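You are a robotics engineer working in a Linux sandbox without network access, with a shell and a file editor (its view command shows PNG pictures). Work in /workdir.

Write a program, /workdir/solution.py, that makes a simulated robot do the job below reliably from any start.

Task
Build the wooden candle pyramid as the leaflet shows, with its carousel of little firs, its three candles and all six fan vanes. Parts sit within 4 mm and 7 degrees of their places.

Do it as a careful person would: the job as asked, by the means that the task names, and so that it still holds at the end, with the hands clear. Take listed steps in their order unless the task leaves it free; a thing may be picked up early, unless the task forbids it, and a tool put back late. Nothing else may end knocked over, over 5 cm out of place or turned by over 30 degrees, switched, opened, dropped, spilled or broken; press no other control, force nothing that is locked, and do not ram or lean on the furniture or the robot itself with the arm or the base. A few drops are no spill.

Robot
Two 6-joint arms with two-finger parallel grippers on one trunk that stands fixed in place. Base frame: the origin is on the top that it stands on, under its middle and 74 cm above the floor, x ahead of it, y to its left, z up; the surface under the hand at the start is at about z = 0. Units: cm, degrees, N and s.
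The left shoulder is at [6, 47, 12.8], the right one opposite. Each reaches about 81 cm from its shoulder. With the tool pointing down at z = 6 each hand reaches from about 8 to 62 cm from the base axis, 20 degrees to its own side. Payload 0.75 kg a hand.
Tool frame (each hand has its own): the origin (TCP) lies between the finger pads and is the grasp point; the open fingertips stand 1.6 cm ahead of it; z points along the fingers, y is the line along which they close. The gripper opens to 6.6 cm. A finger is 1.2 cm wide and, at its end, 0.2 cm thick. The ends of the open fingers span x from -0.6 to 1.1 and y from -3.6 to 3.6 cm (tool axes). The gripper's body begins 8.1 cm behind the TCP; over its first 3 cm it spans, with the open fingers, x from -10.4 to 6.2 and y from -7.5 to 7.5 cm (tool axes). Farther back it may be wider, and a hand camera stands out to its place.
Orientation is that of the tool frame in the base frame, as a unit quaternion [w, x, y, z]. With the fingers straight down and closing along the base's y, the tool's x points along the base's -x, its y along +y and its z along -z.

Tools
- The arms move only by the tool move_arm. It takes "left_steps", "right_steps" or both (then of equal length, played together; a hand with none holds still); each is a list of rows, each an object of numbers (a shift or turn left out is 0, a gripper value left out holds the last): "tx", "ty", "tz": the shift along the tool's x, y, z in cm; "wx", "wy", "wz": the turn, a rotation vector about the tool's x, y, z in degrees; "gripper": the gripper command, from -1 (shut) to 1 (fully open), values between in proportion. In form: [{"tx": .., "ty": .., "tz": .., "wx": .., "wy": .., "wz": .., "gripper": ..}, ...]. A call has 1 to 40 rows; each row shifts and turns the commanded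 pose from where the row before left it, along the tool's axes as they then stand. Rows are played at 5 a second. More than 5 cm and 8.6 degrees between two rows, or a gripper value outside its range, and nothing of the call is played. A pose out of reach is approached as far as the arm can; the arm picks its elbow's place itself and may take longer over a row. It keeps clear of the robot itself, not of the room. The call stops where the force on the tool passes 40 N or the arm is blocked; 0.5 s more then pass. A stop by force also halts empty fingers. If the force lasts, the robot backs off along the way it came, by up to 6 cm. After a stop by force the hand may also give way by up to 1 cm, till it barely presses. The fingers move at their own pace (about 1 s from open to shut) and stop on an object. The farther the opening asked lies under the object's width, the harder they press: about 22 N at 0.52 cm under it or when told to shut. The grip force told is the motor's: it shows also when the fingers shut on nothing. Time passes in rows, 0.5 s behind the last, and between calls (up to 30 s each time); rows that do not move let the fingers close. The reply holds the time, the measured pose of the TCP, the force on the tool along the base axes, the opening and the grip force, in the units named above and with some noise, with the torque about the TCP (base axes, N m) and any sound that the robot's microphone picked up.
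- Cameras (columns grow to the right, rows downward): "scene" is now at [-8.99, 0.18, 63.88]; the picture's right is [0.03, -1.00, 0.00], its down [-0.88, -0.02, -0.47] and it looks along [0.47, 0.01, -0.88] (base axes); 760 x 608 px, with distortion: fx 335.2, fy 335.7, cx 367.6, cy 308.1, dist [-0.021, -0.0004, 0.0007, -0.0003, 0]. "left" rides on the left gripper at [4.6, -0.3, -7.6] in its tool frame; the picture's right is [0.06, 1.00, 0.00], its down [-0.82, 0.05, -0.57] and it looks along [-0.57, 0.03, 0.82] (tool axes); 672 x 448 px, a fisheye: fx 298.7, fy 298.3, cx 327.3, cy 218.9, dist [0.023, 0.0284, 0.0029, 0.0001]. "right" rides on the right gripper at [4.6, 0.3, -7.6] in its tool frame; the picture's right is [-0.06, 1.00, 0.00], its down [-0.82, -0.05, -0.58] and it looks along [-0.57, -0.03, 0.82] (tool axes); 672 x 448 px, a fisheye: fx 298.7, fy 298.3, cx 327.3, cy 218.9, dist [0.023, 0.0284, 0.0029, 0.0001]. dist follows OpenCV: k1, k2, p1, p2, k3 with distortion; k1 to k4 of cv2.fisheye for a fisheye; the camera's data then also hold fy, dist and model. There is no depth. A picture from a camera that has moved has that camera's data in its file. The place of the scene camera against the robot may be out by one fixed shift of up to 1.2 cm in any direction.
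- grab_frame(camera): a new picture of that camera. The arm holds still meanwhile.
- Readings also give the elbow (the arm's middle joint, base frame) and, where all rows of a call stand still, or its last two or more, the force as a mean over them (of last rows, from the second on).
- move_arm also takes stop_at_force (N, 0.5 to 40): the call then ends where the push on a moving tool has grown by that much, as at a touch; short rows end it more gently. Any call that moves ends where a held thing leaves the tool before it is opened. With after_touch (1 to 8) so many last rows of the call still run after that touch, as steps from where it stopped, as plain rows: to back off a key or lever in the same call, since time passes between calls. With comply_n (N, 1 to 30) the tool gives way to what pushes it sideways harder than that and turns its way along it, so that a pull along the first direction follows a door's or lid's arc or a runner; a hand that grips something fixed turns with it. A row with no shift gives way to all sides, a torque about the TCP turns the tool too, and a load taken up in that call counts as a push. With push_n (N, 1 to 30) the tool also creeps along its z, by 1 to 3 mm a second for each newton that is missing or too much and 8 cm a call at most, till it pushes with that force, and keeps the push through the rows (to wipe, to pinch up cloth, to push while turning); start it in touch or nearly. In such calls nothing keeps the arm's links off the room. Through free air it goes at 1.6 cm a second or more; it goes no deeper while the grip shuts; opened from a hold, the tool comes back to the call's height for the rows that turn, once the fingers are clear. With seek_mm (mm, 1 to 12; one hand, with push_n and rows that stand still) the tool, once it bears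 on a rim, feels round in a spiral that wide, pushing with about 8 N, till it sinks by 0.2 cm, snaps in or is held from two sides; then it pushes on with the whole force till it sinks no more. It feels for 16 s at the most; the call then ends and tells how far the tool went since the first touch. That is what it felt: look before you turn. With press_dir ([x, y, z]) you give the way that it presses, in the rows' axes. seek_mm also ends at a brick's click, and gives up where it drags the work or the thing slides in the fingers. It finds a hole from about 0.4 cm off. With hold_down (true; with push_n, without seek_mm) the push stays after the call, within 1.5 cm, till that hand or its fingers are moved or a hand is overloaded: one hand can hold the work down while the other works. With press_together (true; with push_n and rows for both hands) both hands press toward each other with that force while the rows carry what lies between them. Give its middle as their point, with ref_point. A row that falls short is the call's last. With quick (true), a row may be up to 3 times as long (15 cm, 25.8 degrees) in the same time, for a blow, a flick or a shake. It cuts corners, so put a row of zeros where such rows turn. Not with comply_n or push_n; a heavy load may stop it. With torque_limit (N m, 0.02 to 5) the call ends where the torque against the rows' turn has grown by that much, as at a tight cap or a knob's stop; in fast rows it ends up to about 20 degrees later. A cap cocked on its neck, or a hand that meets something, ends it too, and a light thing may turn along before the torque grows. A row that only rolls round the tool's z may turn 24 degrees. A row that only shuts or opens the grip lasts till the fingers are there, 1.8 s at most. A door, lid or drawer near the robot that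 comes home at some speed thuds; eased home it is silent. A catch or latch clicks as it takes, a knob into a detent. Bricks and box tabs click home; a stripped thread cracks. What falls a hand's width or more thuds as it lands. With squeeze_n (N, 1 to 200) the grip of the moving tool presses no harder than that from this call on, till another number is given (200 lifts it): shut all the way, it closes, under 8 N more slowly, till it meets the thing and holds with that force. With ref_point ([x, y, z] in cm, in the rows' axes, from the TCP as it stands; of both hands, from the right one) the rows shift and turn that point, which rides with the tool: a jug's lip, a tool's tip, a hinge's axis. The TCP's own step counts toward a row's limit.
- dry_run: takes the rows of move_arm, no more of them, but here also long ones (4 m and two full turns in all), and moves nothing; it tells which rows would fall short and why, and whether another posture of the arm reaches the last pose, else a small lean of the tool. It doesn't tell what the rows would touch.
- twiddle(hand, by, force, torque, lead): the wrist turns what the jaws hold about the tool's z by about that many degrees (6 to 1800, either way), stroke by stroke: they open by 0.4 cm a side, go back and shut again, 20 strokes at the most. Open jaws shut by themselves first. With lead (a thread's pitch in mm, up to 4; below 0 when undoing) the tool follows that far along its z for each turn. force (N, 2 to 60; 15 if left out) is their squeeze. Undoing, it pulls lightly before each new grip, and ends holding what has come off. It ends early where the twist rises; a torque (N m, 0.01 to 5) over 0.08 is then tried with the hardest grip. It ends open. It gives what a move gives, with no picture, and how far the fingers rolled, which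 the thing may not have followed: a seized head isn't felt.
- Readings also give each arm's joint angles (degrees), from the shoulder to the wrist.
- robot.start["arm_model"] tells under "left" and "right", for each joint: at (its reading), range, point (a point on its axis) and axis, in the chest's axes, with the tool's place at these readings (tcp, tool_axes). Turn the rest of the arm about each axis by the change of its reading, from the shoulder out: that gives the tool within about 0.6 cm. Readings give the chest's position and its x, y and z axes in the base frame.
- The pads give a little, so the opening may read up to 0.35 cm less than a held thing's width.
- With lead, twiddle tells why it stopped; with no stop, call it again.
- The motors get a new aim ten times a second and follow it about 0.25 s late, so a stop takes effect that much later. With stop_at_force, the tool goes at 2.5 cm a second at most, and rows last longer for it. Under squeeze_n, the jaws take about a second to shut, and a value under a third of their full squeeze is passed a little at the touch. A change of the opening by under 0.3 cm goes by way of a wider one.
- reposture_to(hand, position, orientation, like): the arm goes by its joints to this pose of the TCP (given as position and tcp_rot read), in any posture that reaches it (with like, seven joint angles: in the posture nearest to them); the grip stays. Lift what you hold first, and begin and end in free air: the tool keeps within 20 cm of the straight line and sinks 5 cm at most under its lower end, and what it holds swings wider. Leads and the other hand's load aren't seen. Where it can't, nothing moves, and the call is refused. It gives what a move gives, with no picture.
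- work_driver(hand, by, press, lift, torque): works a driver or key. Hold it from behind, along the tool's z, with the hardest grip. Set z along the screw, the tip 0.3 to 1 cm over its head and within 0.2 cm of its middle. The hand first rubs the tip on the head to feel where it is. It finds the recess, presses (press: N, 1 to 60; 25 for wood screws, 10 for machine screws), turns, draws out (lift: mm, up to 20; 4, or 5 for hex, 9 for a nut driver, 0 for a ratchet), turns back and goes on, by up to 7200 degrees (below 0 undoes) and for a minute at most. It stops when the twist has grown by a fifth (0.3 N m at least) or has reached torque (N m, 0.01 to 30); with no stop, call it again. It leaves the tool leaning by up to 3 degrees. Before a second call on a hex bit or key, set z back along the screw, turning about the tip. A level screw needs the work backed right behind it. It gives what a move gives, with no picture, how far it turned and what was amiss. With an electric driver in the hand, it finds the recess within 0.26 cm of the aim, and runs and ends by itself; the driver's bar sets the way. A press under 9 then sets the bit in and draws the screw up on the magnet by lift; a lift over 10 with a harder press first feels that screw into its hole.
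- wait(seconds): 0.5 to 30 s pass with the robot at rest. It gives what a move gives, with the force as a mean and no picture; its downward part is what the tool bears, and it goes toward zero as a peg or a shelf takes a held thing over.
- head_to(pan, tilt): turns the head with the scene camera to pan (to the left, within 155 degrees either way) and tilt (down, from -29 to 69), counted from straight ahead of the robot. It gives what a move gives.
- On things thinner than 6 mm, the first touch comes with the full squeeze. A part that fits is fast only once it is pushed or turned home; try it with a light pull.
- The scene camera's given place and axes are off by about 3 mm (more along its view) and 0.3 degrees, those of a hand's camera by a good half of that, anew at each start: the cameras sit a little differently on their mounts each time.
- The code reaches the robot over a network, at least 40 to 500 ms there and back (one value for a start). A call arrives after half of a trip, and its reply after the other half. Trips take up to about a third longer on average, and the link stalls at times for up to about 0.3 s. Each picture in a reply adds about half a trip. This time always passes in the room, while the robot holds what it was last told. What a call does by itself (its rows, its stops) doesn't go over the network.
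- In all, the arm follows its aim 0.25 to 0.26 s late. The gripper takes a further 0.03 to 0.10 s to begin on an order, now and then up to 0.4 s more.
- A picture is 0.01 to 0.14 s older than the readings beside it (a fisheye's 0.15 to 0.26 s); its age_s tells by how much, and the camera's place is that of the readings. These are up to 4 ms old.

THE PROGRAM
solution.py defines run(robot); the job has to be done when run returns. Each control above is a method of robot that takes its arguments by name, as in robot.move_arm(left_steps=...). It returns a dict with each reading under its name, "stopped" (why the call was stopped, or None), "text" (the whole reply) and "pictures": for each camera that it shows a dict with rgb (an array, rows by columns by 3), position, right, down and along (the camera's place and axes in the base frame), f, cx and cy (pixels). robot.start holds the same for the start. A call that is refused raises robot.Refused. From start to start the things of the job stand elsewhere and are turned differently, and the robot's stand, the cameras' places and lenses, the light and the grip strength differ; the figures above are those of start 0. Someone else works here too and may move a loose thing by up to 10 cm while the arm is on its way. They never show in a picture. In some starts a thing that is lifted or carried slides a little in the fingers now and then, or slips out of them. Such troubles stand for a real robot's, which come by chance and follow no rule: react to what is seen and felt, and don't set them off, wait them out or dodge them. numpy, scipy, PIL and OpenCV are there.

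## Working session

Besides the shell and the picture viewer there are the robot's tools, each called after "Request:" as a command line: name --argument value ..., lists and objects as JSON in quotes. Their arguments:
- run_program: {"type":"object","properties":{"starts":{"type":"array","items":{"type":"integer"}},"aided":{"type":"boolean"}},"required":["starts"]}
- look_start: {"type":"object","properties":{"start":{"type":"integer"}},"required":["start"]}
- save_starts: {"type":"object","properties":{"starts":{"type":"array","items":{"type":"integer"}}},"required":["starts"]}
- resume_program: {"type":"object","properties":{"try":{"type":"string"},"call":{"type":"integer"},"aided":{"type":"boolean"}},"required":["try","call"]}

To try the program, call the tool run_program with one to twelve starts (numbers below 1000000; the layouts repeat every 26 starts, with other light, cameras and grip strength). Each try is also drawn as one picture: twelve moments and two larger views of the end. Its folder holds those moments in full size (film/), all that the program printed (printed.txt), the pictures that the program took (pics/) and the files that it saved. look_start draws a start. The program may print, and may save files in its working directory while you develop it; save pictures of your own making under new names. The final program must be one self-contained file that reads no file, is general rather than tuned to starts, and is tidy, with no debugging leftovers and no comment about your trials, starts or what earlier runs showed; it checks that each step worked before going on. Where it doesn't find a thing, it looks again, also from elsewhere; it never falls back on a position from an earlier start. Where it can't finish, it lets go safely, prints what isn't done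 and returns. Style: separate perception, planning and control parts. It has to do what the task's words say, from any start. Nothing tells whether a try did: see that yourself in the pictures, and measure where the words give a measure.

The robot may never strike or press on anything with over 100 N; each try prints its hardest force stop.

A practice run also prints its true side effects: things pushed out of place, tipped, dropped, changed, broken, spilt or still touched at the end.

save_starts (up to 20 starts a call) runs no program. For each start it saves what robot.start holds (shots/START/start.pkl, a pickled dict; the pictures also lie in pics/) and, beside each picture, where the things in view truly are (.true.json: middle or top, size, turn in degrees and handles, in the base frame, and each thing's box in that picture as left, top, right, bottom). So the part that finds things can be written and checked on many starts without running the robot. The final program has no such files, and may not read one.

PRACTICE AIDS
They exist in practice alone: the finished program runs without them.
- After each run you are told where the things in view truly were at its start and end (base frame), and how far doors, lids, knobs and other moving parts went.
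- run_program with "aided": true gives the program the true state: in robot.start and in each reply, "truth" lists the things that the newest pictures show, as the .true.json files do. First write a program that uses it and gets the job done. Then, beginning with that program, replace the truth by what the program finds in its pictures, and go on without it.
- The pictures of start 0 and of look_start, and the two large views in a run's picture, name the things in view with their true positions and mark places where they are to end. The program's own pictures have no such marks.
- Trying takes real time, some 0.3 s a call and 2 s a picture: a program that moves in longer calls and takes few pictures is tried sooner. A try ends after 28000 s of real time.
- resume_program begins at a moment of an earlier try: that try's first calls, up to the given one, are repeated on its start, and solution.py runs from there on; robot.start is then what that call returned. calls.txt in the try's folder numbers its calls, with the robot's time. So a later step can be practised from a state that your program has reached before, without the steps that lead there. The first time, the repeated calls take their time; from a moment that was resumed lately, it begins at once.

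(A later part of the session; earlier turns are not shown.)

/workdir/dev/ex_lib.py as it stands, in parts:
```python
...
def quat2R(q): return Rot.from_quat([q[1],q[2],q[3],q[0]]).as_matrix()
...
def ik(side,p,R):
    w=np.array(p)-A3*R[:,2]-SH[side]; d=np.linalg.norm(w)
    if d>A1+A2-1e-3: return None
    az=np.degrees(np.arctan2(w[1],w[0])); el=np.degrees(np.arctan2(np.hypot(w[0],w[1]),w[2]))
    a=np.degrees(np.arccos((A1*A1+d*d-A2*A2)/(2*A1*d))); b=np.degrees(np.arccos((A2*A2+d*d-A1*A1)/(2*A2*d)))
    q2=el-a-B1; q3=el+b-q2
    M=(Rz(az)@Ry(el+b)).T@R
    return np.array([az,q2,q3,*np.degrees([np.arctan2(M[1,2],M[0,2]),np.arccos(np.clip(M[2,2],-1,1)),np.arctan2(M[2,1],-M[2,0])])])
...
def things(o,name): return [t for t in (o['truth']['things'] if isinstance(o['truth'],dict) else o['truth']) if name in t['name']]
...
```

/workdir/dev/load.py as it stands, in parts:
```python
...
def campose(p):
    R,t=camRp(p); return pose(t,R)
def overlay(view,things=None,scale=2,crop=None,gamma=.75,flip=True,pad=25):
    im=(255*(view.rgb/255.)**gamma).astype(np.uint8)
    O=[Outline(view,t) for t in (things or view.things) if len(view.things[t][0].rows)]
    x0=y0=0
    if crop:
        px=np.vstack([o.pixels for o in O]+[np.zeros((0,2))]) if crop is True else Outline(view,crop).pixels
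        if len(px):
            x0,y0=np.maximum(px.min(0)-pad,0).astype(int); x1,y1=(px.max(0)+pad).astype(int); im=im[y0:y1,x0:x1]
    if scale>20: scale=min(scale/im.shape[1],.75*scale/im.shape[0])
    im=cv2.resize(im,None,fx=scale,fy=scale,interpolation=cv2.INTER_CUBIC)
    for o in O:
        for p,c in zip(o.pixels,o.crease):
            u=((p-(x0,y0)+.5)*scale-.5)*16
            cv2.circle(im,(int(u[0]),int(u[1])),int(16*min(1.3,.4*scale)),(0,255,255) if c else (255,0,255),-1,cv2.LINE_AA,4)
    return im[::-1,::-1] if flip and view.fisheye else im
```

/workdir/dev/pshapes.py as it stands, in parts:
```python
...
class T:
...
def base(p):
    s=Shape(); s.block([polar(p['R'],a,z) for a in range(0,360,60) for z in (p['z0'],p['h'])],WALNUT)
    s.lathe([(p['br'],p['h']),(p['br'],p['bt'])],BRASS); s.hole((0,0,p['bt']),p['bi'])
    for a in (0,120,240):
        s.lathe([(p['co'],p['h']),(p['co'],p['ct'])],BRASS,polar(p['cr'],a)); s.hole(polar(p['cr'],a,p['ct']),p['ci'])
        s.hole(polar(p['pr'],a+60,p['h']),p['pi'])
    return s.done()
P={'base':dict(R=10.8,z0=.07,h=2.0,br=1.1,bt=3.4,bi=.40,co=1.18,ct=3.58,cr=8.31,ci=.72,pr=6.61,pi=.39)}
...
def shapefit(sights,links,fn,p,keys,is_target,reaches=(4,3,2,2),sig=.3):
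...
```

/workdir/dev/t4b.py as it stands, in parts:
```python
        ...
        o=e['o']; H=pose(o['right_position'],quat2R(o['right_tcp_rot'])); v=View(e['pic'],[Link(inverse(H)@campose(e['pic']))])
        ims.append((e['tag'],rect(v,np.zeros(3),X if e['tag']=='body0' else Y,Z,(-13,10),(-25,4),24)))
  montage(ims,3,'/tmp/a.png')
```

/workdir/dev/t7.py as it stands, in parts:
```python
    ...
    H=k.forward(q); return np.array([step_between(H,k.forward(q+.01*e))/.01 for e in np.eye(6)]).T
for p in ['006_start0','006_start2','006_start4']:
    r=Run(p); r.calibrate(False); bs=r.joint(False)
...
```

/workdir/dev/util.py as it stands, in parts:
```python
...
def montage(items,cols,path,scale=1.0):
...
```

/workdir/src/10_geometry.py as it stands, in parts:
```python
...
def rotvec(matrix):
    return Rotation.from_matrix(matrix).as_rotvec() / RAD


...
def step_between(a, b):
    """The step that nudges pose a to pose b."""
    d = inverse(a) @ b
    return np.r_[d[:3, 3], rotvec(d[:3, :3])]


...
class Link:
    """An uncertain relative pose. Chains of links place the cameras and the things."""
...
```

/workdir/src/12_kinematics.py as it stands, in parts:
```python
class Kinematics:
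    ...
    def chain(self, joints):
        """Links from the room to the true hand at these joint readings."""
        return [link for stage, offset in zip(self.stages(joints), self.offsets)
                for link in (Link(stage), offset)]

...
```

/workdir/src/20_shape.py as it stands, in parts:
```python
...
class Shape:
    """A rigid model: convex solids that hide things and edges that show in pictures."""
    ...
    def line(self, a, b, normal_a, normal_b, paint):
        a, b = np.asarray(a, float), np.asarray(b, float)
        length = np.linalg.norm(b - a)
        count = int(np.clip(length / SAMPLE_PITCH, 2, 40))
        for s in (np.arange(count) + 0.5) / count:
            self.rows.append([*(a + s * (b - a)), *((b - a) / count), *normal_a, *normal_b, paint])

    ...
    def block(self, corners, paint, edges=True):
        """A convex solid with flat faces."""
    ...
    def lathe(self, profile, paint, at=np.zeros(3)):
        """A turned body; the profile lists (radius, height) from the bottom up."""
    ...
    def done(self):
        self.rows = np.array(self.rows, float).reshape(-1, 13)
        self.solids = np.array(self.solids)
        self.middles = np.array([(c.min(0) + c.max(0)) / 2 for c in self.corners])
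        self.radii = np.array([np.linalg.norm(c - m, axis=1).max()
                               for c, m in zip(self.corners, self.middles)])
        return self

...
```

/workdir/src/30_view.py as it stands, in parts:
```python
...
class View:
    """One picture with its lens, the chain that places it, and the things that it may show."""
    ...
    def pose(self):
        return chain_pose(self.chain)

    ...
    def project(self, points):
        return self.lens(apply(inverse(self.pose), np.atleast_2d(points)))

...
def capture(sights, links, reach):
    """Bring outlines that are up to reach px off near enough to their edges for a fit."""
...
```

View /tmp/a.png

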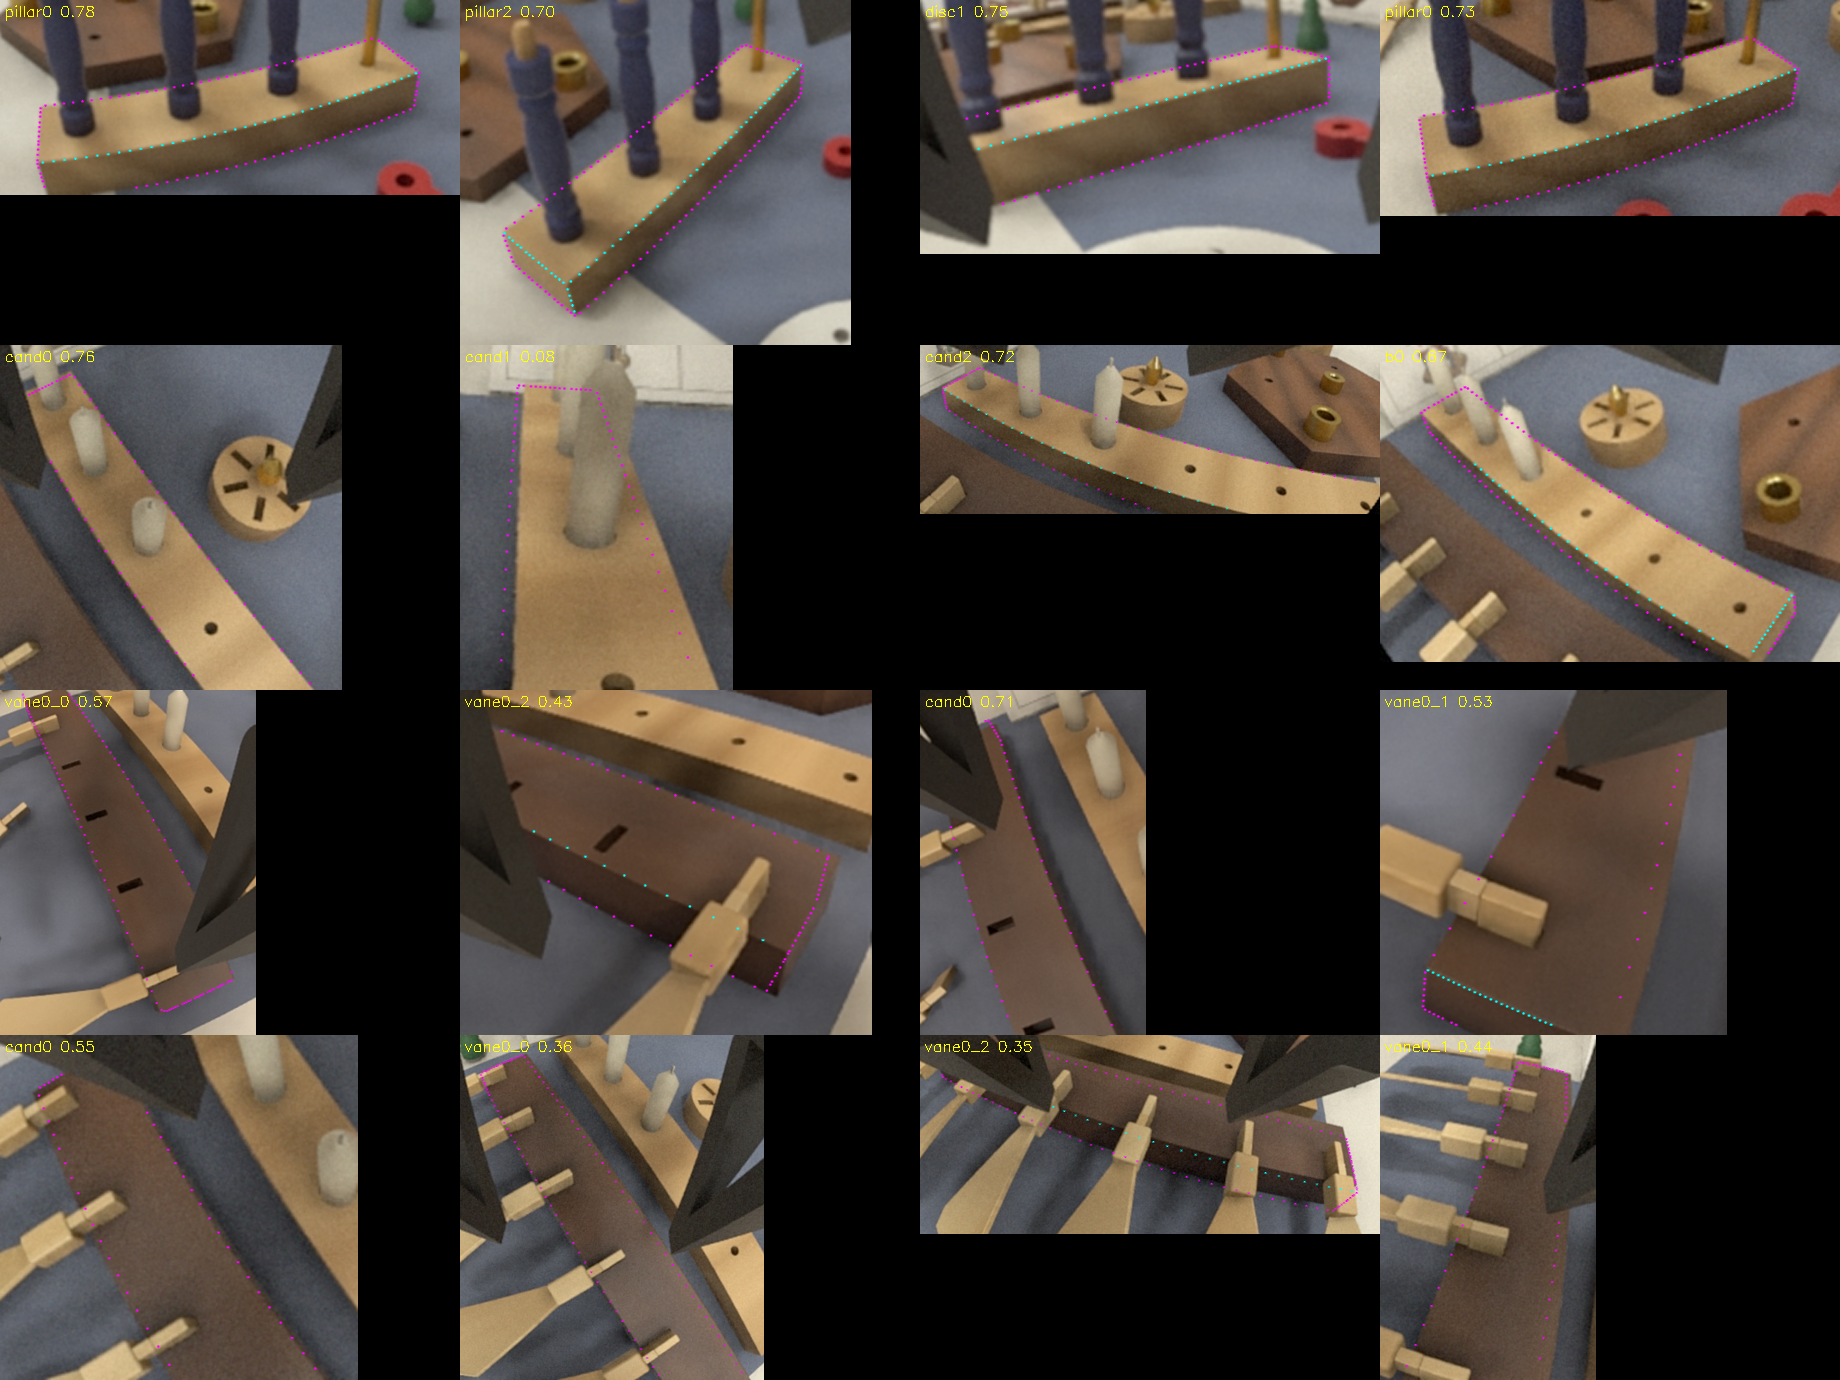

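```bash
cd /workdir/dev; cat ex3.py | head -40; python - <<'E'
import pickle,re,collections,glob
seen=collections.Counter()
ex={}
for f in glob.glob('/workdir/runs/*/log.pkl'):
    for e in pickle.load(open(f,'rb')):
        if e['kind']=='move':
            t=e['o']['text']; t=t.split('truth')[0]; k=re.sub(r'-?\d+\.?\d*','#',t)[:2000]; seen[k]+=1; ex[k]=t
for k,n in seen.most_common(6): print(n,ex[k][:1500],'\n')
E
```

```text
def run(robot):
    log=[dict(kind='start',o=robot.start)]
    L=Arm(robot,'left',log); R=Arm(robot,'right',log)
    c=np.array(things(robot.start,'base')[0]['centre'])
    rng=np.random.default_rng(int(c[0]*10))
    try:
        R.go([25,-35,26],down(30)); L.go([25,45,26],down())
        robot.head_to(pan=12,tilt=58); L.snap('scene','scene')
        for A,n in ((L,16),(R,10)):
            k=0
            while k<n:
                Rm=down(radial(A.side,c)+rng.uniform(-80,80),rng.uniform(-15,40))@vr([rng.uniform(-20,20),0,0])
                p=c-Rm@(np.array([4.6,0,-7.6])+np.array([-.25,0,.968])*rng.uniform(20,34))
                q=ik(A.side,p,Rm)
                if q is None or reach(A.side,p,Rm)>57 or q[4]<25 or abs(q[3])>70 or p[2]<(13 if A is L and p[1]>14 else 22) or p[0]<16: continue
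                if A.cp[2]<22 or p[2]<22:
                    A.play(A.line([*A.cp[:2],22],A.cR)+A.line([*p[:2],22],Rm,4,8)+A.line(p,Rm))
                else: A.go(p,Rm)
                A.snap('b%d'%k); k+=1
            if A is L:
                A.go([*A.cp[:2],22])
                A.go(c+[-5,7,14],down(radial('left',c),25))
                q0=ik('left',A.cp,A.cR); dq=np.array([.15,.15,.15,.4,.4,.4])
                for i,m in enumerate([1,2,3,4,5,6,7,8,8,8,7,6,5,4,3,2,1,0,-1,-2,-2,-2]):
                    A.play([A.row(*fk('left',q0+dq*m))],tag='hyst')
                    if i in (5,9,15,17,21): A.snap('h%d'%i)
                L.go([25,40,26],down(-20))
    finally:
        pickle.dump(log,open('log.pkl','wb'))Traceback (most recent call last):
  File "<stdin>", line 6, in <module>
TypeError: tuple indices must be integers or slices, not str
```

```bash
cd /workdir/dev; python - <<'E'
import pickle,re,collections,glob
from ex_lib import *
seen=collections.Counter()
ex={}
for f in glob.glob('/workdir/runs/00[4-7]*/log.pkl'):
    for e in pickle.load(open(f,'rb')):
        if isinstance(e,dict) and e['kind']=='move':
            t=e['o']['text']; t=t.split('truth')[0]; k=re.sub(r'-?\d+\.?\d*','#',t)[:2000]; seen[k]+=1; ex[k]=t
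for k,n in seen.most_common(6): print(n,ex[k][:900].replace('\n',' | '),'\n')
for f in ['006_start0','006_start4']:
  log=pickle.load(open(f'/workdir/runs/{f}/log.pkl','rb')); q0=None
  for e in log:
    if e['kind']=='move' and e['tag']=='hyst':
        o=e['o']; q=ik('left',o['left_position'],quat2R(o['left_tcp_rot'])); c=ik('left',e['cp'],e['cR'])
        if q0 is None: q0=c; print(o['left_position'],o['left_tcp_rot'],o['left_joint angles'])
        print('%.2f'%o['t'],(c-q0)[[0,3]],q-q0,c-q)
E
```

```text
171 t: 166.1 | left_position: [11.02, 24.15, 14.09] | left_tcp_rot: [0.0, 0.627, 0.779, 0.009] | left_wrist_force: [-1.8, 2.5, -1.6] | left_torque: [-0.04, -0.1, 0.07] | left_gripper_width: 6.6 | left_grasp_force: 0.0 | left_joint angles: [78.3, -20.7, 0.0, 128.0, -0.8, 73.3, 0.8] | left_elbow: [5.0, 51.88, 43.0] | right_position: [24.75, -35.24, 25.84] | right_tcp_rot: [0.002, -0.259, 0.966, 0.008] | right_wrist_force: [-0.5, 0.4, -0.4] | right_torque: [0.02, -0.01, -0.01] | right_gripper_width: 6.6 | right_grasp_force: 0.0 | right_joint angles: [31.4, -26.1, 0.0, 109.5, 0.8, 96.2, 1.4] | right_elbow: [-0.7, -51.08, 42.39] | left joints allow a turn about the tool's z of: [170.0, -170.0] | chest position: [0.02, -0.01, 12.79] | chest axes: [[1.0, 0.0, 0.0], [0.0, 1.0, 0.0], [0.0, 0.0, 1.0]] | head pan, tilt: [12.0, 57.9] 

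67 t: 190.4 | left_position: [24.56, 39.93, 26.08] | left_tcp_rot: [0.002, 0.172, 0.985, -0.003] | left_wrist_force: [-1.6, 0.1, -1.3] | left_torque: [0.0, -0.04, 0.07] | left_gripper_width: 6.6 | left_grasp_force: 0.2 | left_joint angles: [20.5, -30.1, 0.0, 111.8, 0.3, 98.0, 0.6] | left_elbow: [-3.3, 50.5, 41.69] | right_position: [19.21, -13.34, 18.74] | right_tcp_rot: [0.281, -0.351, 0.887, 0.109] | right_wrist_force: [0.1, -4.1, -2.5] | right_torque: [0.04, 0.01, 0.06] | right_gripper_width: 6.6 | right_grasp_force: 0.1 | right_joint angles: [79.5, -16.1, 0.0, 121.9, -27.4, 48.2, 50.1] | right_elbow: [5.51, -49.49, 43.29] | right joints allow a turn about the tool's z of: [120.0, -220.0] | chest position: [0.02, -0.01, 12.79] | chest axes: [[1.0, 0.0, 0.0], [0.0, 1.0, 0.0], [0.0, 0.0, 1.0]] | head pan, tilt: [12.0, 57.9] 

26 t: 169.9 | left_position: [24.48, 39.95, 25.89] | left_tcp_rot: [0.0, 0.173, 0.985, -0.003] | left_wrist_force: [-3.0, -0.4, -3.3] | left_mean force: [-2.37, -0.02, -2.93] | left_torque: [0.01, -0.07, 0.09] | left_gripper_width: 6.6 | left_grasp_force: 0.1 | left_joint angles: [20.6, -30.2, 0.0, 112.3, 0.3, 98.0, 0.7] | left_elbow: [-3.3, 50.5, 41.69] | right_position: [24.75, -35.24, 25.85] | right_tcp_rot: [0.002, -0.259, 0.966, 0.008] | right_wrist_force: [-0.2, 0.2, 0.6] | right_mean force: [-0.04, 0.27, 0.01] | right_torque: [0.02, -0.01, 0.02] | right_gripper_width: 6.6 | right_grasp_force: 0.0 | right_joint angles: [31.4, -26.1, 0.0, 109.5, 0.8, 96.2, 1.4] | right_elbow: [-0.7, -51.08, 42.39] | left joints allow a turn about the tool's z of: [170.0, -170.0] | chest position: [0.02, -0.01, 12.79] | chest axes: [[1.0, 0.0, 0.0], [0.0, 1.0, 0.0], [0.0, 0.0, 1.0]] | head pan, tilt: [12.0, 57.9] 

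16 t: 91.2 | left_position: [28.13, 12.16, 33.04] | left_tcp_rot: [0.409, 0.496, 0.711, -0.285] | left_wrist_force: [-0.6, 1.8, 0.8] | left_mean force: [-0.33, 0.85, 0.7] | left_torque: [0.02, 0.04, 0.05] | left_gripper_width: 6.6 | left_grasp_force: 0.2 | left_joint angles: [49.0, -21.3, 0.0, 110.9, 31.1, 36.5, -36.8] | left_elbow: [2.5, 51.0, 42.88] | right_position: [31.88, -16.04, 24.2] | right_tcp_rot: [-0.005, 0.923, -0.384, 0.0] | right_wrist_force: [0.1, 0.1, -0.5] | right_mean force: [-0.33, -0.03, 0.13] | right_torque: [-0.07, 0.0, 0.0] | right_gripper_width: 6.6 | right_grasp_force: 0.2 | right_joint angles: [50.0, 8.4, 0.0, 76.7, 0.1, 94.4, -84.8] | right_elbow: [12.61, -39.1, 41.62] | right joints allow a turn about the tool's z of: [260.0, -90.0] | chest position: [0.02, -0.01, 12.79] | chest axes: [[1.0, 0.0, 0.0], [0.0, 1.0, 0.0], [0.0, 0.0, 1.0]] | head pan, tilt: [12.0, 57.9] 

[28.7, 12.83, 15.66] [0.189, 0.465, 0.86, -0.096] [56.7, -3.3, 0.0, 111.3, -0.8, 47.6, 0.3]
55.60 [0. 0.] [-0.19 -0.4   0.27  0.1  -0.02 -0.08] [ 0.19  0.4  -0.27 -0.1   0.02  0.08]
56.50 [0.15 0.4 ] [-0.14 -0.16  0.31  0.42  0.64 -0.15] [ 0.29  0.31 -0.16 -0.02 -0.24  0.55]
57.40 [0.3 0.8] [ 0.03 -0.12  0.26  0.76  0.76  0.48] [0.27 0.42 0.04 0.04 0.04 0.32]
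58.30 [0.45 1.2 ] [0.31 0.04 0.21 1.09 1.41 1.22] [ 0.14  0.41  0.24  0.11 -0.21 -0.02]
59.10 [0.6 1.6] [0.32 0.09 0.35 1.52 1.45 1.38] [0.28 0.51 0.25 0.08 0.15 0.22]
60.00 [0.75 2.  ] [0.48 0.44 0.28 2.04 2.21 1.43] [ 0.27  0.31  0.47 -0.04 -0.21  0.57]
61.10 [0.9 2.4] [0.59 0.55 0.49 2.29 2.71 2.05] [ 0.31  0.35  0.41  0.11 -0.31  0.35]
62.00 [1.05 2.8 ] [1.04 0.55 0.86 2.35 2.73 3.09] [ 0.01  0.5   0.19  0.45  0.07 -0.29]
62.90 [1.05 2.8 ] [0.97 0.58 0.8  2.8  3.07 2.9 ] [ 0.08  0.47  0.25 -0.   -0.27 -0.1 ]
63.80 [1.05 2.8 ] [1.   0.61 0.76 2.73 3.18 2.97] [ 0.05  0.44  0.29  0.07 -0.38 -0.17]
64.90 [0.9 2.4] [0.97 0.67 0.77 2.54 3.02 2.77] [-0.07  0.23  0.13 -0.14 -0.62 -0.37]
65.80 [0.75 2.  ] [1.02 0.6  0.82 1.92 2.62 2.59] [-0.27  0.15 -0.07  0.08 -0.62 -0.59]
66.70 [0.6 1.6] [0.81 0.63 0.8  2.03 1.8  1.75] [-0.21 -0.03 -0.2  -0.43 -0.2  -0.15]
67.50 [0.45 1.2 ] [0.69 0.59 0.79 1.45 1.53 1.3 ] [-0.24 -0.14 -0.34 -0.25 -0.33 -0.1 ]
68.40 [0.3 0.8] [0.5  0.6  0.68 1.15 1.24 1.25] [-0.2  -0.3  -0.38 -0.35 -0.44 -0.45]
69.30 [0.15 0.4 ] [0.4  0.54 0.56 0.5  0.94 0.86] [-0.25 -0.39 -0.41 -0.1  -0.54 -0.46]
70.40 [0. 0.] [0.17 0.58 0.29 0.38 0.74 0.13] [-0.17 -0.58 -0.29 -0.38 -0.74 -0.13]
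71.30 [-0.15 -0.4 ] [ 0.07  0.42  0.31 -0.05 -0.18 -0.33] [-0.22 -0.57 -0.46 -0.35 -0.22 -0.07]
72.40 [-0.3 -0.8] [-0.09  0.23  0.26 -0.59 -0.47 -0.3 ] [-0.21 -0.53 -0.56 -0.21 -0.33 -0.5 ]
73.30 [-0.45 -1.2 ] [-0.27  0.23 -0.04 -0.77 -0.76 -0.97] [-0.18 -0.68 -0.41 -0.43 -0.44 -0.23]
74.10 [-0.45 -1.2 ] [-0.26  0.18 -0.06 -0.84 -0.84 -0.92] [-0.19 -0.63 -0.39 -0.36 -0.36 -0.28]
75.00 [-0.45 -1.2 ] [-0.27  0.2  -0.14 -0.84 -0.78 -0.93] [-0.18 -0.65 -0.31 -0.36 -0.42 -0.27]
[24.46, 14.19, 15.45] [0.184, 0.491, 0.846, -0.1] [61.2, -9.1, 0.0, 118.0, -1.4, 47.1, 1.7]
55.00 [0. 0.] [ 0.07  0.58 -0.44  0.1   0.01 -0.01] [-0.07 -0.58  0.44 -0.1  -0.01  0.01]
56.20 [0.15 0.4 ] [ 0.06  0.51 -0.04  0.6   0.24  0.19] [ 0.09 -0.36  0.19 -0.2   0.16  0.21]
57.10 [0.3 0.8] [0.11 0.45 0.13 1.27 0.9  0.26] [ 0.19 -0.15  0.17 -0.47 -0.1   0.54]
58.10 [0.45 1.2 ] [0.1  0.46 0.21 1.45 1.08 0.67] [ 0.35 -0.01  0.24 -0.25  0.12  0.53]
59.10 [0.6 1.6] [0.19 0.47 0.33 2.19 1.52 1.01] [ 0.41  0.13  0.27 -0.59  0.08  0.59]
60.00 [0.75 2.  ] [0.35 0.59 0.58 2.39 1.98 1.54] [ 0.4   0.16  0.17 -0.39  0.02  0.46]
61.40 [0.9 2.4] [0.71 0.54 0.7  2.55 2.08 2.02] [ 0.19  0.36  0.2  -0.15  0.32  0.38]
62.30 [1.05 2.8 ] [0.82 0.72 0.71 3.01 2.84 2.52] [ 0.23  0.33  0.34 -0.21 -0.04  0.28]
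63.30 [1.05 2.8 ] [0.85 0.81 0.7  3.05 2.91 2.53] [ 0.2   0.24  0.35 -0.25 -0.11  0.27]
64.20 [1.05 2.8 ] [0.87 0.81 0.79 3.14 2.88 2.61] [ 0.18  0.24  0.26 -0.34 -0.08  0.19]
65.60 [0.9 2.4] [0.84 0.85 0.8  3.07 2.62 2.25] [ 0.06  0.05  0.1  -0.67 -0.22  0.15]
66.60 [0.75 2.  ] [0.85 0.73 0.96 2.62 1.94 2.11] [-0.1   0.02 -0.21 -0.62  0.06 -0.11]
67.50 [0.6 1.6] [0.6  0.78 0.96 2.59 1.65 1.18] [-0.   -0.18 -0.36 -0.99 -0.05  0.42]
68.50 [0.45 1.2 ] [0.64 0.74 0.93 1.85 1.35 1.39] [-0.19 -0.29 -0.48 -0.65 -0.15 -0.19]
69.50 [0.3 0.8] [0.62 0.78 0.72 1.25 1.19 1.01] [-0.32 -0.48 -0.42 -0.45 -0.39 -0.21]
70.60 [0.15 0.4 ] [0.39 0.78 0.56 0.99 0.85 0.45] [-0.24 -0.63 -0.41 -0.59 -0.45 -0.05]
72.00 [0. 0.] [0.24 0.56 0.54 0.9  0.2  0.3 ] [-0.24 -0.56 -0.54 -0.9  -0.2  -0.3 ]
72.90 [-0.15 -0.4 ] [ 0.05  0.35  0.51  0.42 -0.17 -0.26] [-0.2  -0.5  -0.66 -0.82 -0.23 -0.14]
74.40 [-0.3 -0.8] [-0.03  0.16  0.41 -0.12 -0.5  -0.69] [-0.27 -0.46 -0.71 -0.68 -0.3  -0.11]
75.30 [-0.45 -1.2 ] [-0.3   0.    0.25 -0.68 -0.87 -1.22] [-0.15 -0.45 -0.7  -0.52 -0.33  0.02]
76.30 [-0.45 -1.2 ] [-0.26 -0.05  0.24 -0.97 -0.93 -1.03] [-0.19 -0.4  -0.69 -0.23 -0.27 -0.17]
77.20 [-0.45 -1.2 ] [-0.29 -0.07  0.16 -0.95 -0.83 -1.06] [-0.16 -0.38 -0.61 -0.25 -0.37 -0.14]
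```

```bash
cd /workdir/dev; sed -i 's/(-13,10),(-25,4),24)/(-13,10),(-26,4),30)/' t4b.py; OMP_NUM_THREADS=1 python t4b.py; python - <<'E'
import pickle
log=pickle.load(open('/workdir/runs/007_start23/log.pkl','rb'))
e=[e for e in log if e['kind']=='pic'][3]; print({k:v for k,v in e['pic'].items() if k!='rgb'})
print(log[0]['o']['arm_model']['left'])
E
```

```text
{'position': array([  8.41, -18.35,  21.66]), 'right': array([-0.8298,  0.5069,  0.2333]), 'down': array([0.3623, 0.1713, 0.9162]), 'along': array([ 0.4245,  0.8448, -0.3258]), 'f': 298.7, 'cx': 327.3, 'cy': 218.9, 'fy': 298.3, 'dist': array([0.023 , 0.0284, 0.0029, 0.0001]), 'model': 'fisheye', 'age_s': 0.237}
{'at': [49.04, -0.79, 0.0, 79.45, 0.1, 102.58, 48.88], 'range': [[-175.0, 175.0], [-104.0, 70.0], [0.0, 0.0], [2.0, 178.0], [-175.0, 175.0], [-105.0, 126.0], [-175.0, 175.0]], 'point': [[6.0, 47.0, -4.8], [6.0, 47.0, 0.0], [6.0, 47.0, 0.0], [9.63, 42.81, 30.08], [22.49, 28.0, 34.01], [28.92, 20.6, 35.98], [28.75, 20.76, 25.51]], 'axis': [[0.0, 0.0, -1.0], [0.7552, 0.6555, 0.0], [0.0, 0.0, 0.0], [0.7552, 0.6555, 0.0], [-0.6427, 0.7405, -0.1965], [0.7554, 0.6553, -0.0016], [0.0155, -0.0153, 0.9998]], 'slides': [False, False, False, False, False, False, False], 'tcp': [28.61, 20.91, 16.01], 'tool_axes': [[-0.9999, 0.0023, 0.0147], [0.0026, 0.9999, 0.0153], [-0.0147, 0.0153, -0.9998]]}
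```

View /tmp/a.png

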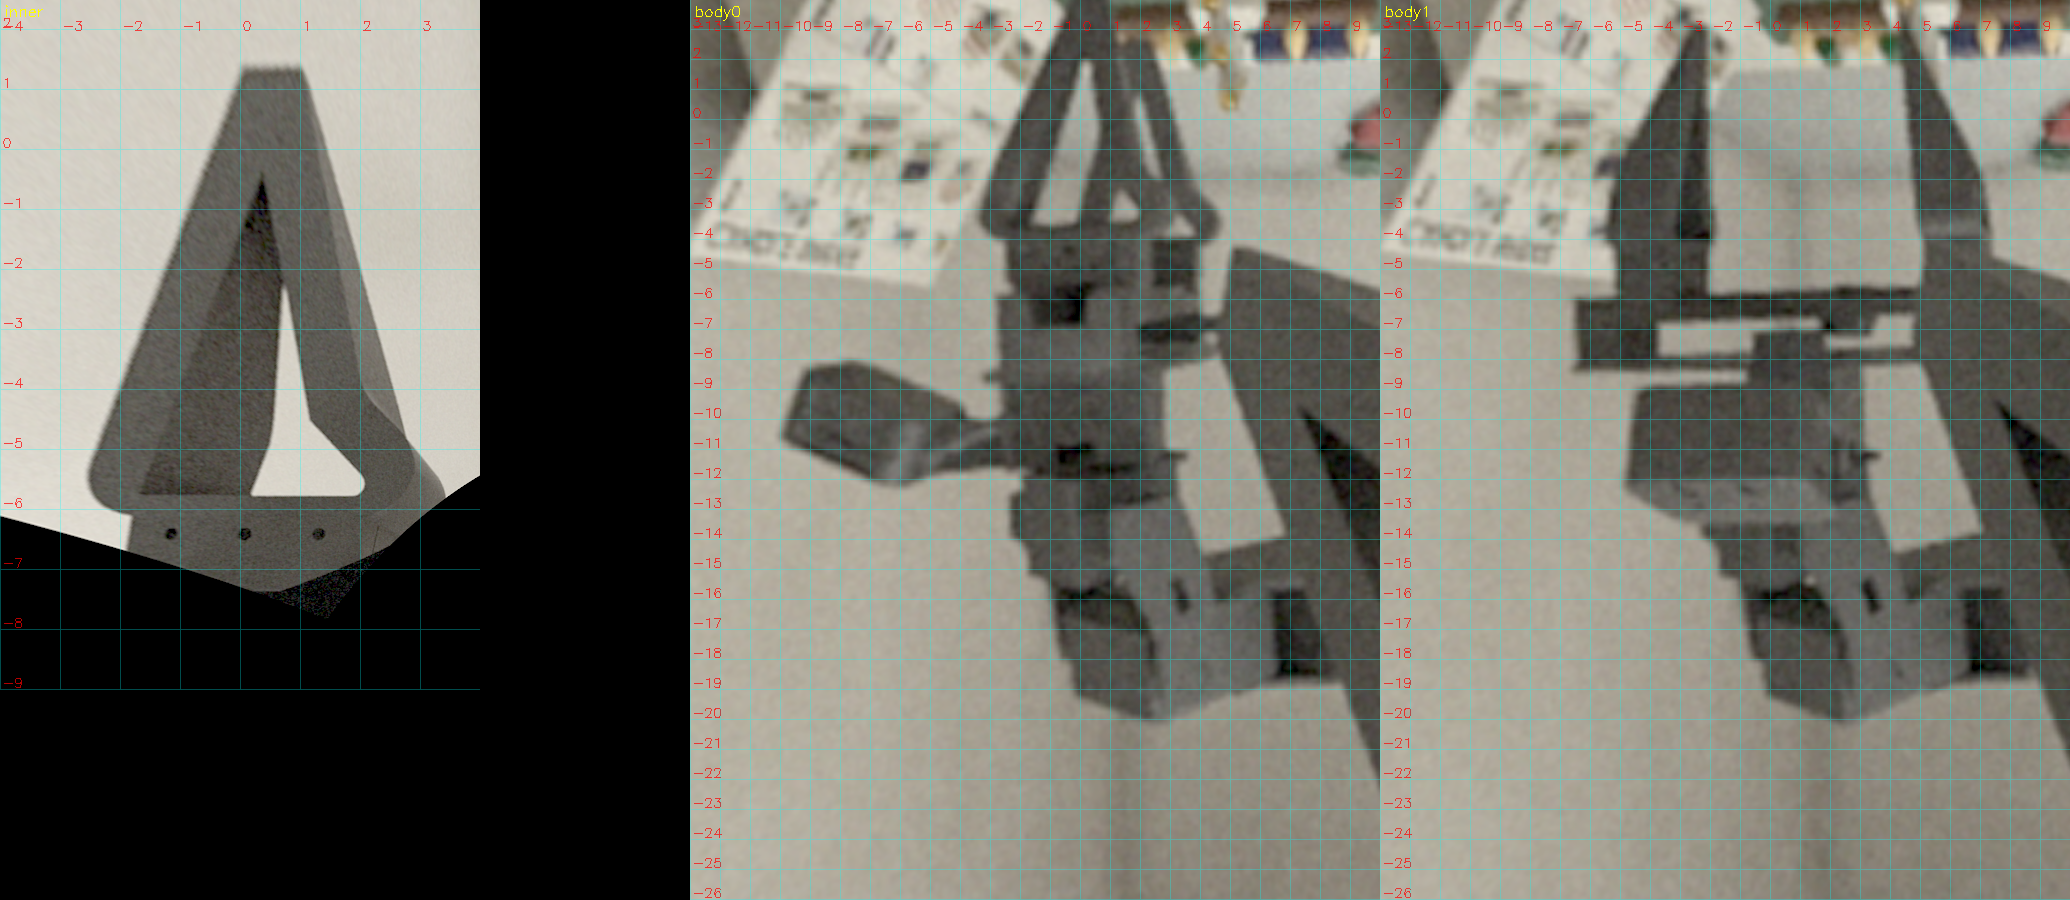

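```bash
cd /workdir/dev; cat > t14.py <<'E'
from load import *
def top(v,z=0,res=4.2):
    A,B=np.meshgrid(np.arange(75,-60,-1/res),np.arange(85,-8,-1/res))
    px=v.project(np.c_[B.ravel(),A.ravel(),np.full(A.size,z)]).reshape(*A.shape,2)
    im=(255*(cv2.remap(v.rgb,px.astype(np.float32),None,cv2.INTER_CUBIC)/255)**.75).astype(np.uint8); g=im.copy()
    for k in range(-60,80,20):
        cv2.line(g,(int((75-k)*res),0),(int((75-k)*res),999),(0,255,255)); cv2.line(g,(0,int((85-k)*res)),(999,int((85-k)*res)),(0,255,255))
    return cv2.addWeighted(im,.8,g,.2,0)
if __name__=='__main__':
  for j,rg in enumerate((range(0,12),range(12,26))):
    ims=[]
    for s in rg:
        p=pickle.load(open(f'/workdir/shots/{s}/start.pkl','rb'))['pictures']['scene']; ims.append((s,top(View(p,[Link(campose(p))]),res=3.6)))
    montage(ims,4,f'/tmp/a{j}.png')
E
OMP_NUM_THREADS=1 python t14.py
```

```text
(no output)
```

View /tmp/a0.png

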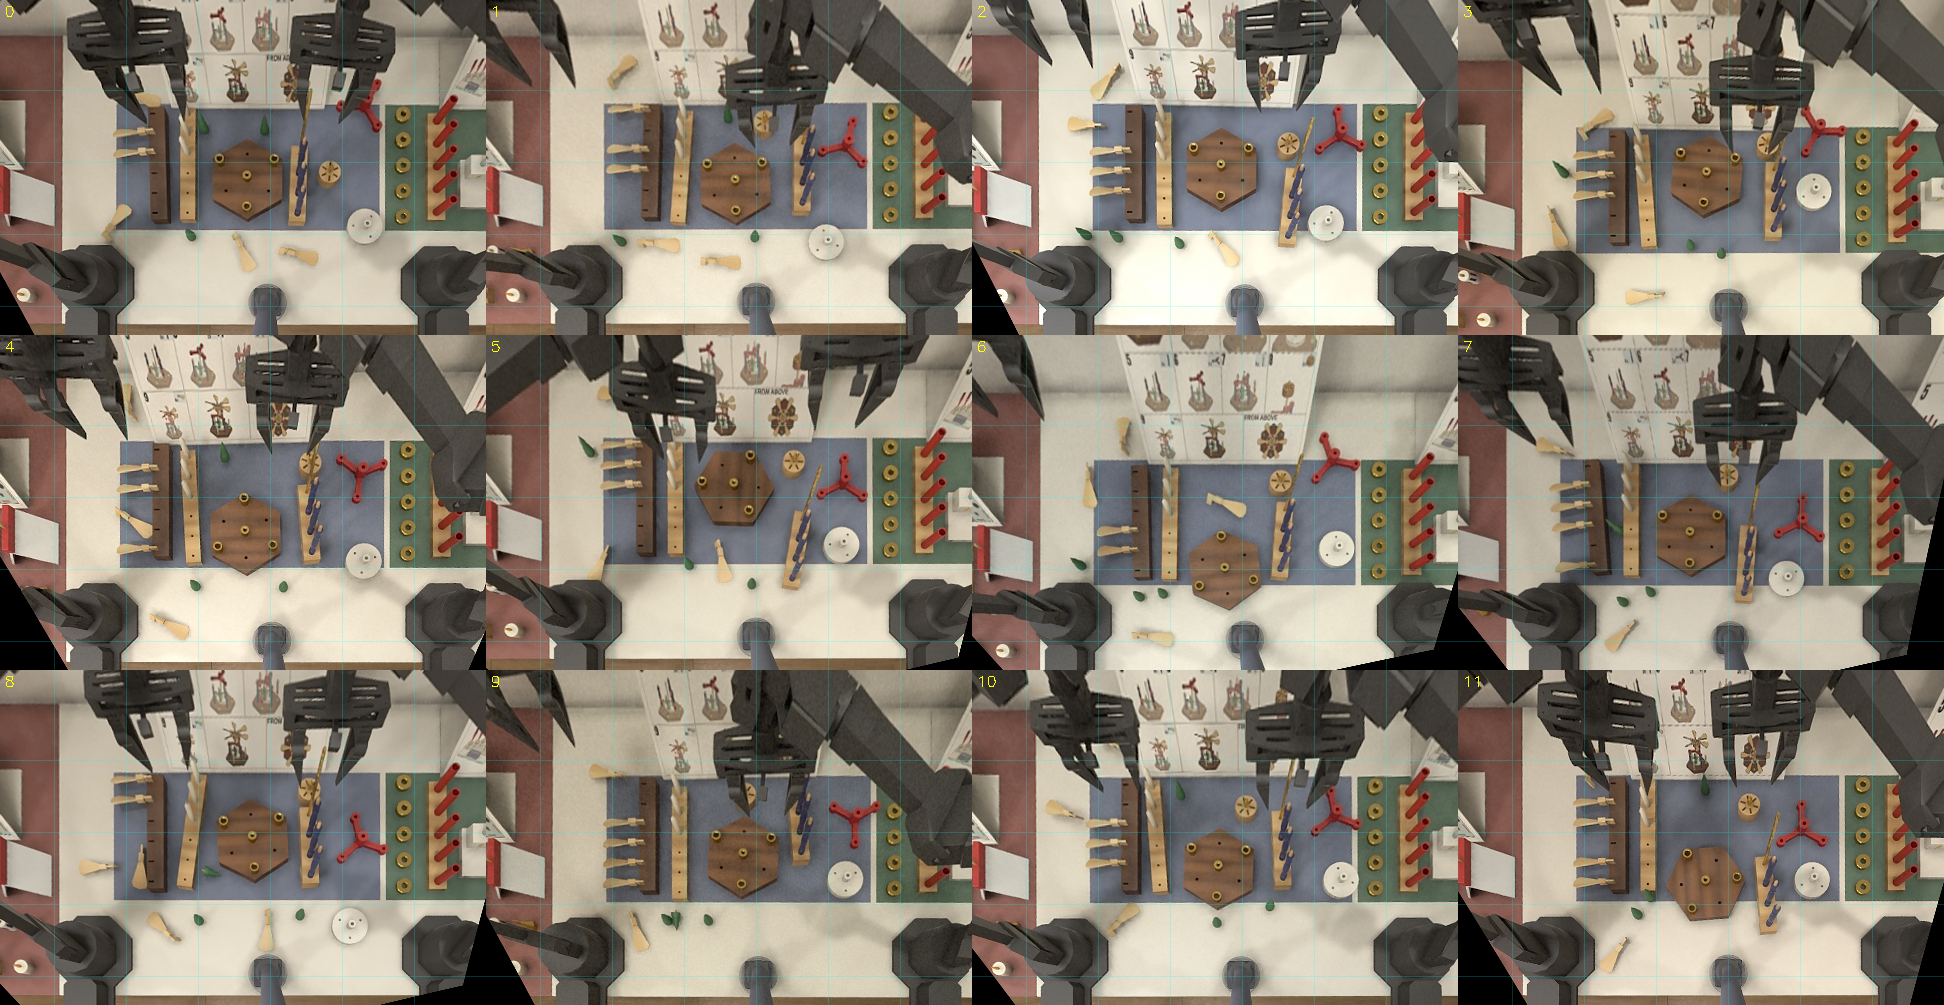

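View /tmp/a1.png

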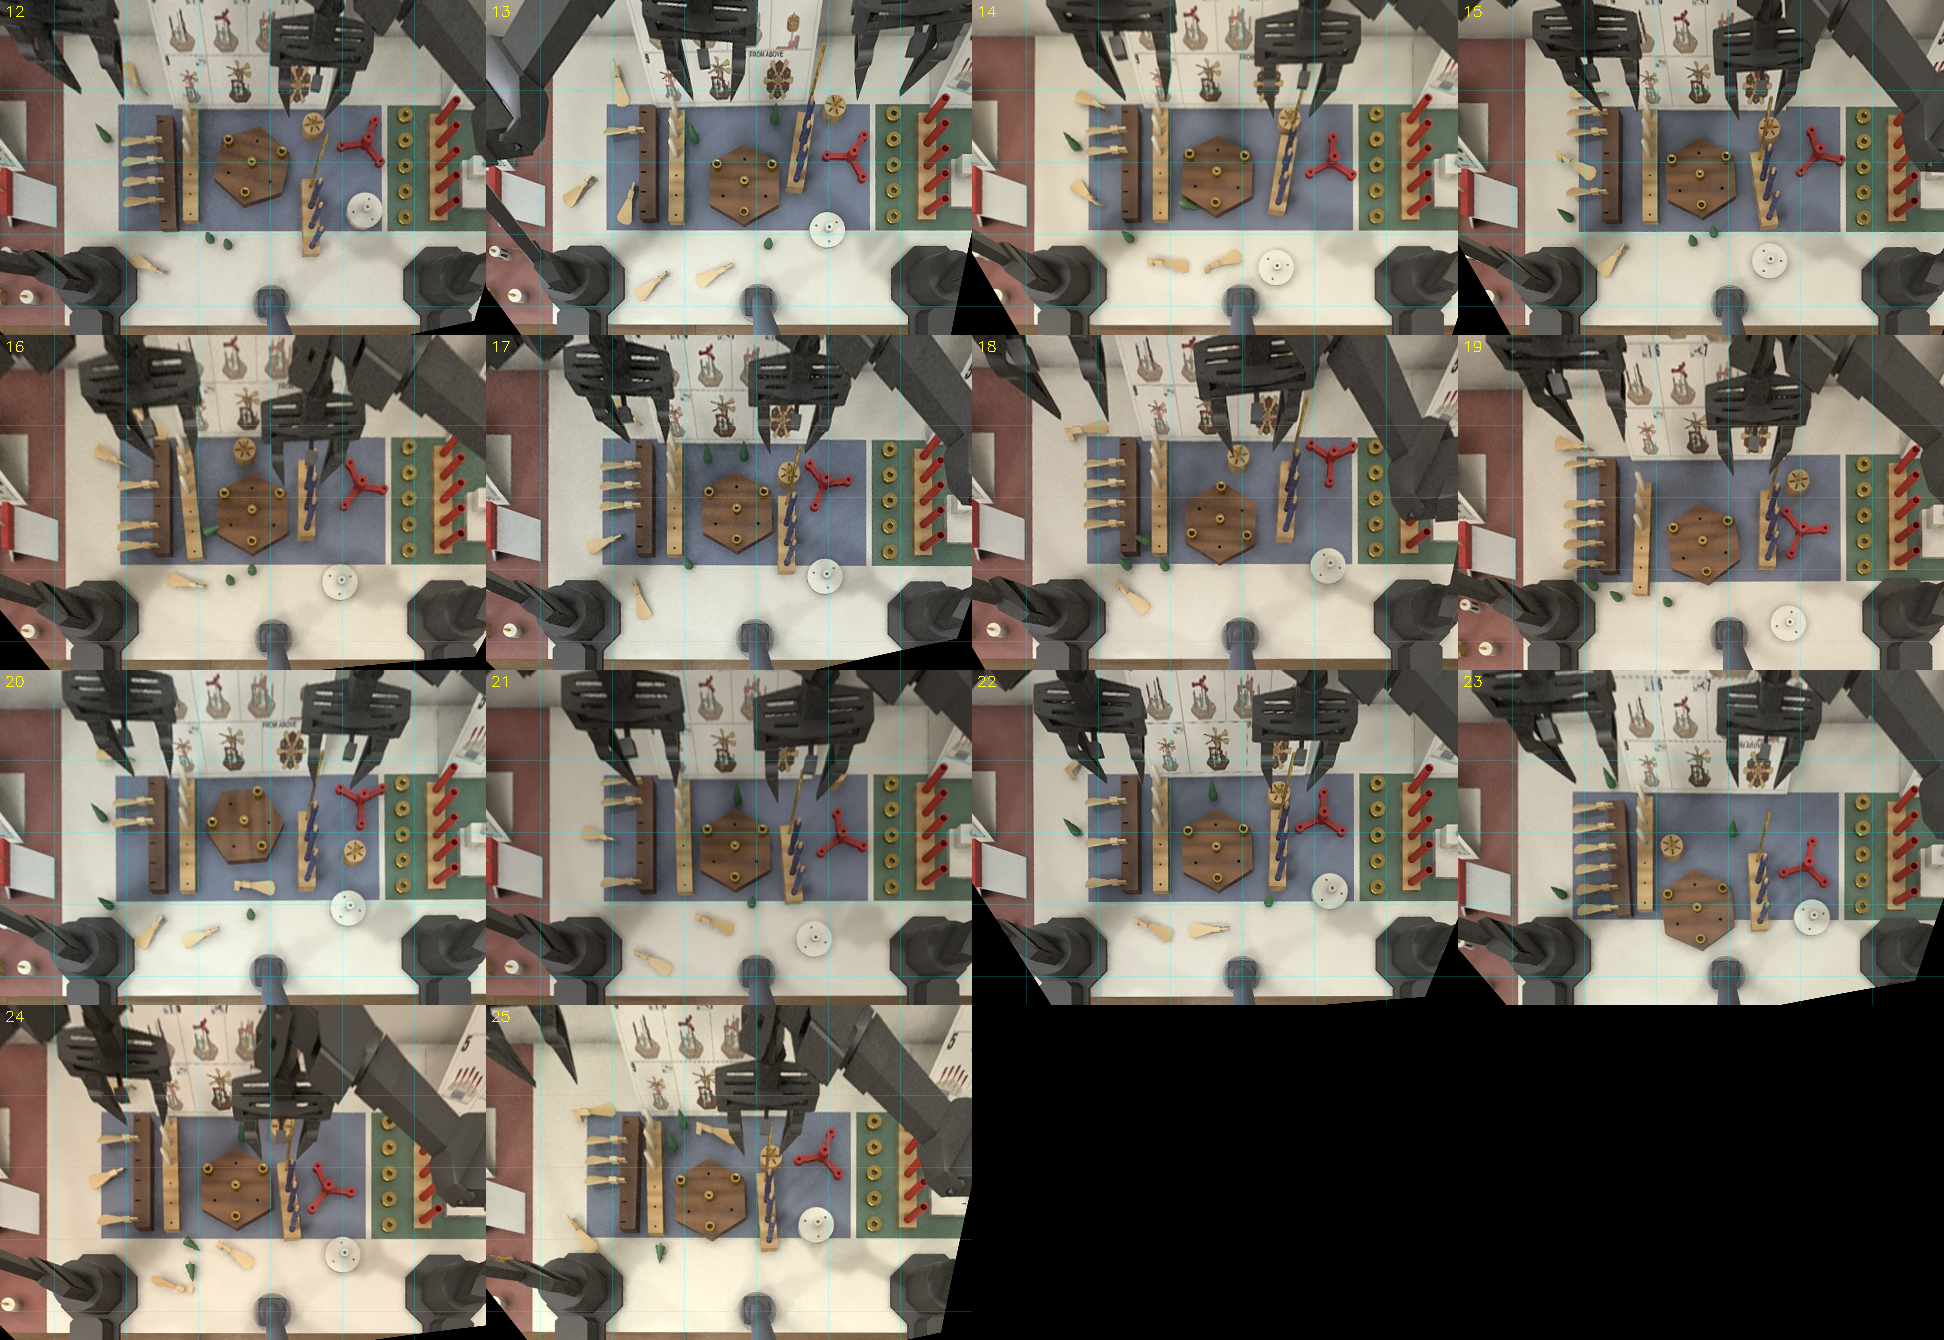

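```bash
cd /workdir/dev; cat > t15.py <<'E'
from pparts import *
import load
load.PAINTS=np.vstack([PAINTS,[[(-.2,.02),(.08,.32),(-1.6,-.3)]]]); FELT=9
def mat(p):
    s=Shape(); s.box((-p['a'],p['a']),(-p['b'],p['b']),(0,.09),FELT); return s.done()
P['mat']=dict(a=17.5,b=36.6)
def room():
    s=Shape()
    s.block([(x,y,z) for y in (-21.5,21.5) for x,z in ((17.3,0),(26.5,31),(32,0))],WHITE)
    s.box((-16,16),(-45.5,-40.5),(0,1.5),WHITE)
    s.box((-14.5,14.5),(-55,-50),(0,9),WHITE)
    s.box((-12,0),(-85,-60),(0,10),WHITE)
    s.box((-16,10),(56,90),(0,12),WHITE)
    return s.done()
def robot():
    s=Shape(); s.lathe([(5.2,0),(5.2,4.5),(4.6,4.5),(4.6,11),(2.6,11),(2.6,30)],BLACK,np.array([.5,0,0]))
    for y in (-47,47): s.lathe([(11,0),(11,1.5),(7,1.5),(7,9),(6,9),(6,16)],BLACK,np.array([6,y,0]))
    return s.done()
ims=[]
for x,name in ((r,'007_start23'),(q,'007_start24')):
    log=pickle.load(open(f'/workdir/runs/{name}/log.pkl','rb')); p=[e for e in log if e['kind']=='pic' and e['side']=='scene'][0]['pic']; del log
    v=View(p,[Link(campose(p),[.7,.7,.7,.3,.3,.3])]); v.things[x.B]=(base(P['base']),[x.bl]); v.tag='scene'
    capture([(v,x.B)],v.chain,10); fit([(v,x.B)],v.chain)
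    m=T('mat'); m.link=Link(pose((33.5,6,0) if x is r else (37.8,10,0)),[1,1,.01,.01,.01,.5]); v.things[m]=(mat(P['mat']),[m.link])
    capture([(v,m)],[m.link],10); shapefit([(v,m),(v,x.B)],[m.link]+v.chain,mat,P['mat'],['a','b'],lambda t:t is m); print(m.link.pose[:3,3],rotvec(m.link.pose[:3,:3]),step_between(v.chain[0].mean,v.chain[0].pose))
    R=T('room'); B=T('robot')
    for u in [v]+[x.V[k] for k in (['lcand1','lfirs1','rpillar0','lb0','rb5'] if x is r else ['rb4','lvane0_3'])]:
        u.things[R]=(room(),[m.link]); u.things[B]=(robot(),[]); u.things[m]=v.things[m]; ims.append((u.tag,overlay(u,[R,m,B],1.6)))
montage(ims,3,'/tmp/a.png',.55)
E
sed -i 's/int(16\*min(1.3,.4\*scale))/int(16*min(1.5,.8*scale))/' load.py; OMP_NUM_THREADS=1 python t15.py
```

```text
a=17.427(±0.04), b=36.549(±0.04)
[33.36  5.29 -0.  ] [ 0.   -0.   -0.03] [ 0.78  0.06  0.69 -0.09  0.14 -0.12]
a=17.514(±0.05), b=36.495(±0.08)
[38.07 10.85  0.  ] [0.   0.   0.34] [-0.41 -0.22  0.58  0.08 -0.09 -0.37]
```

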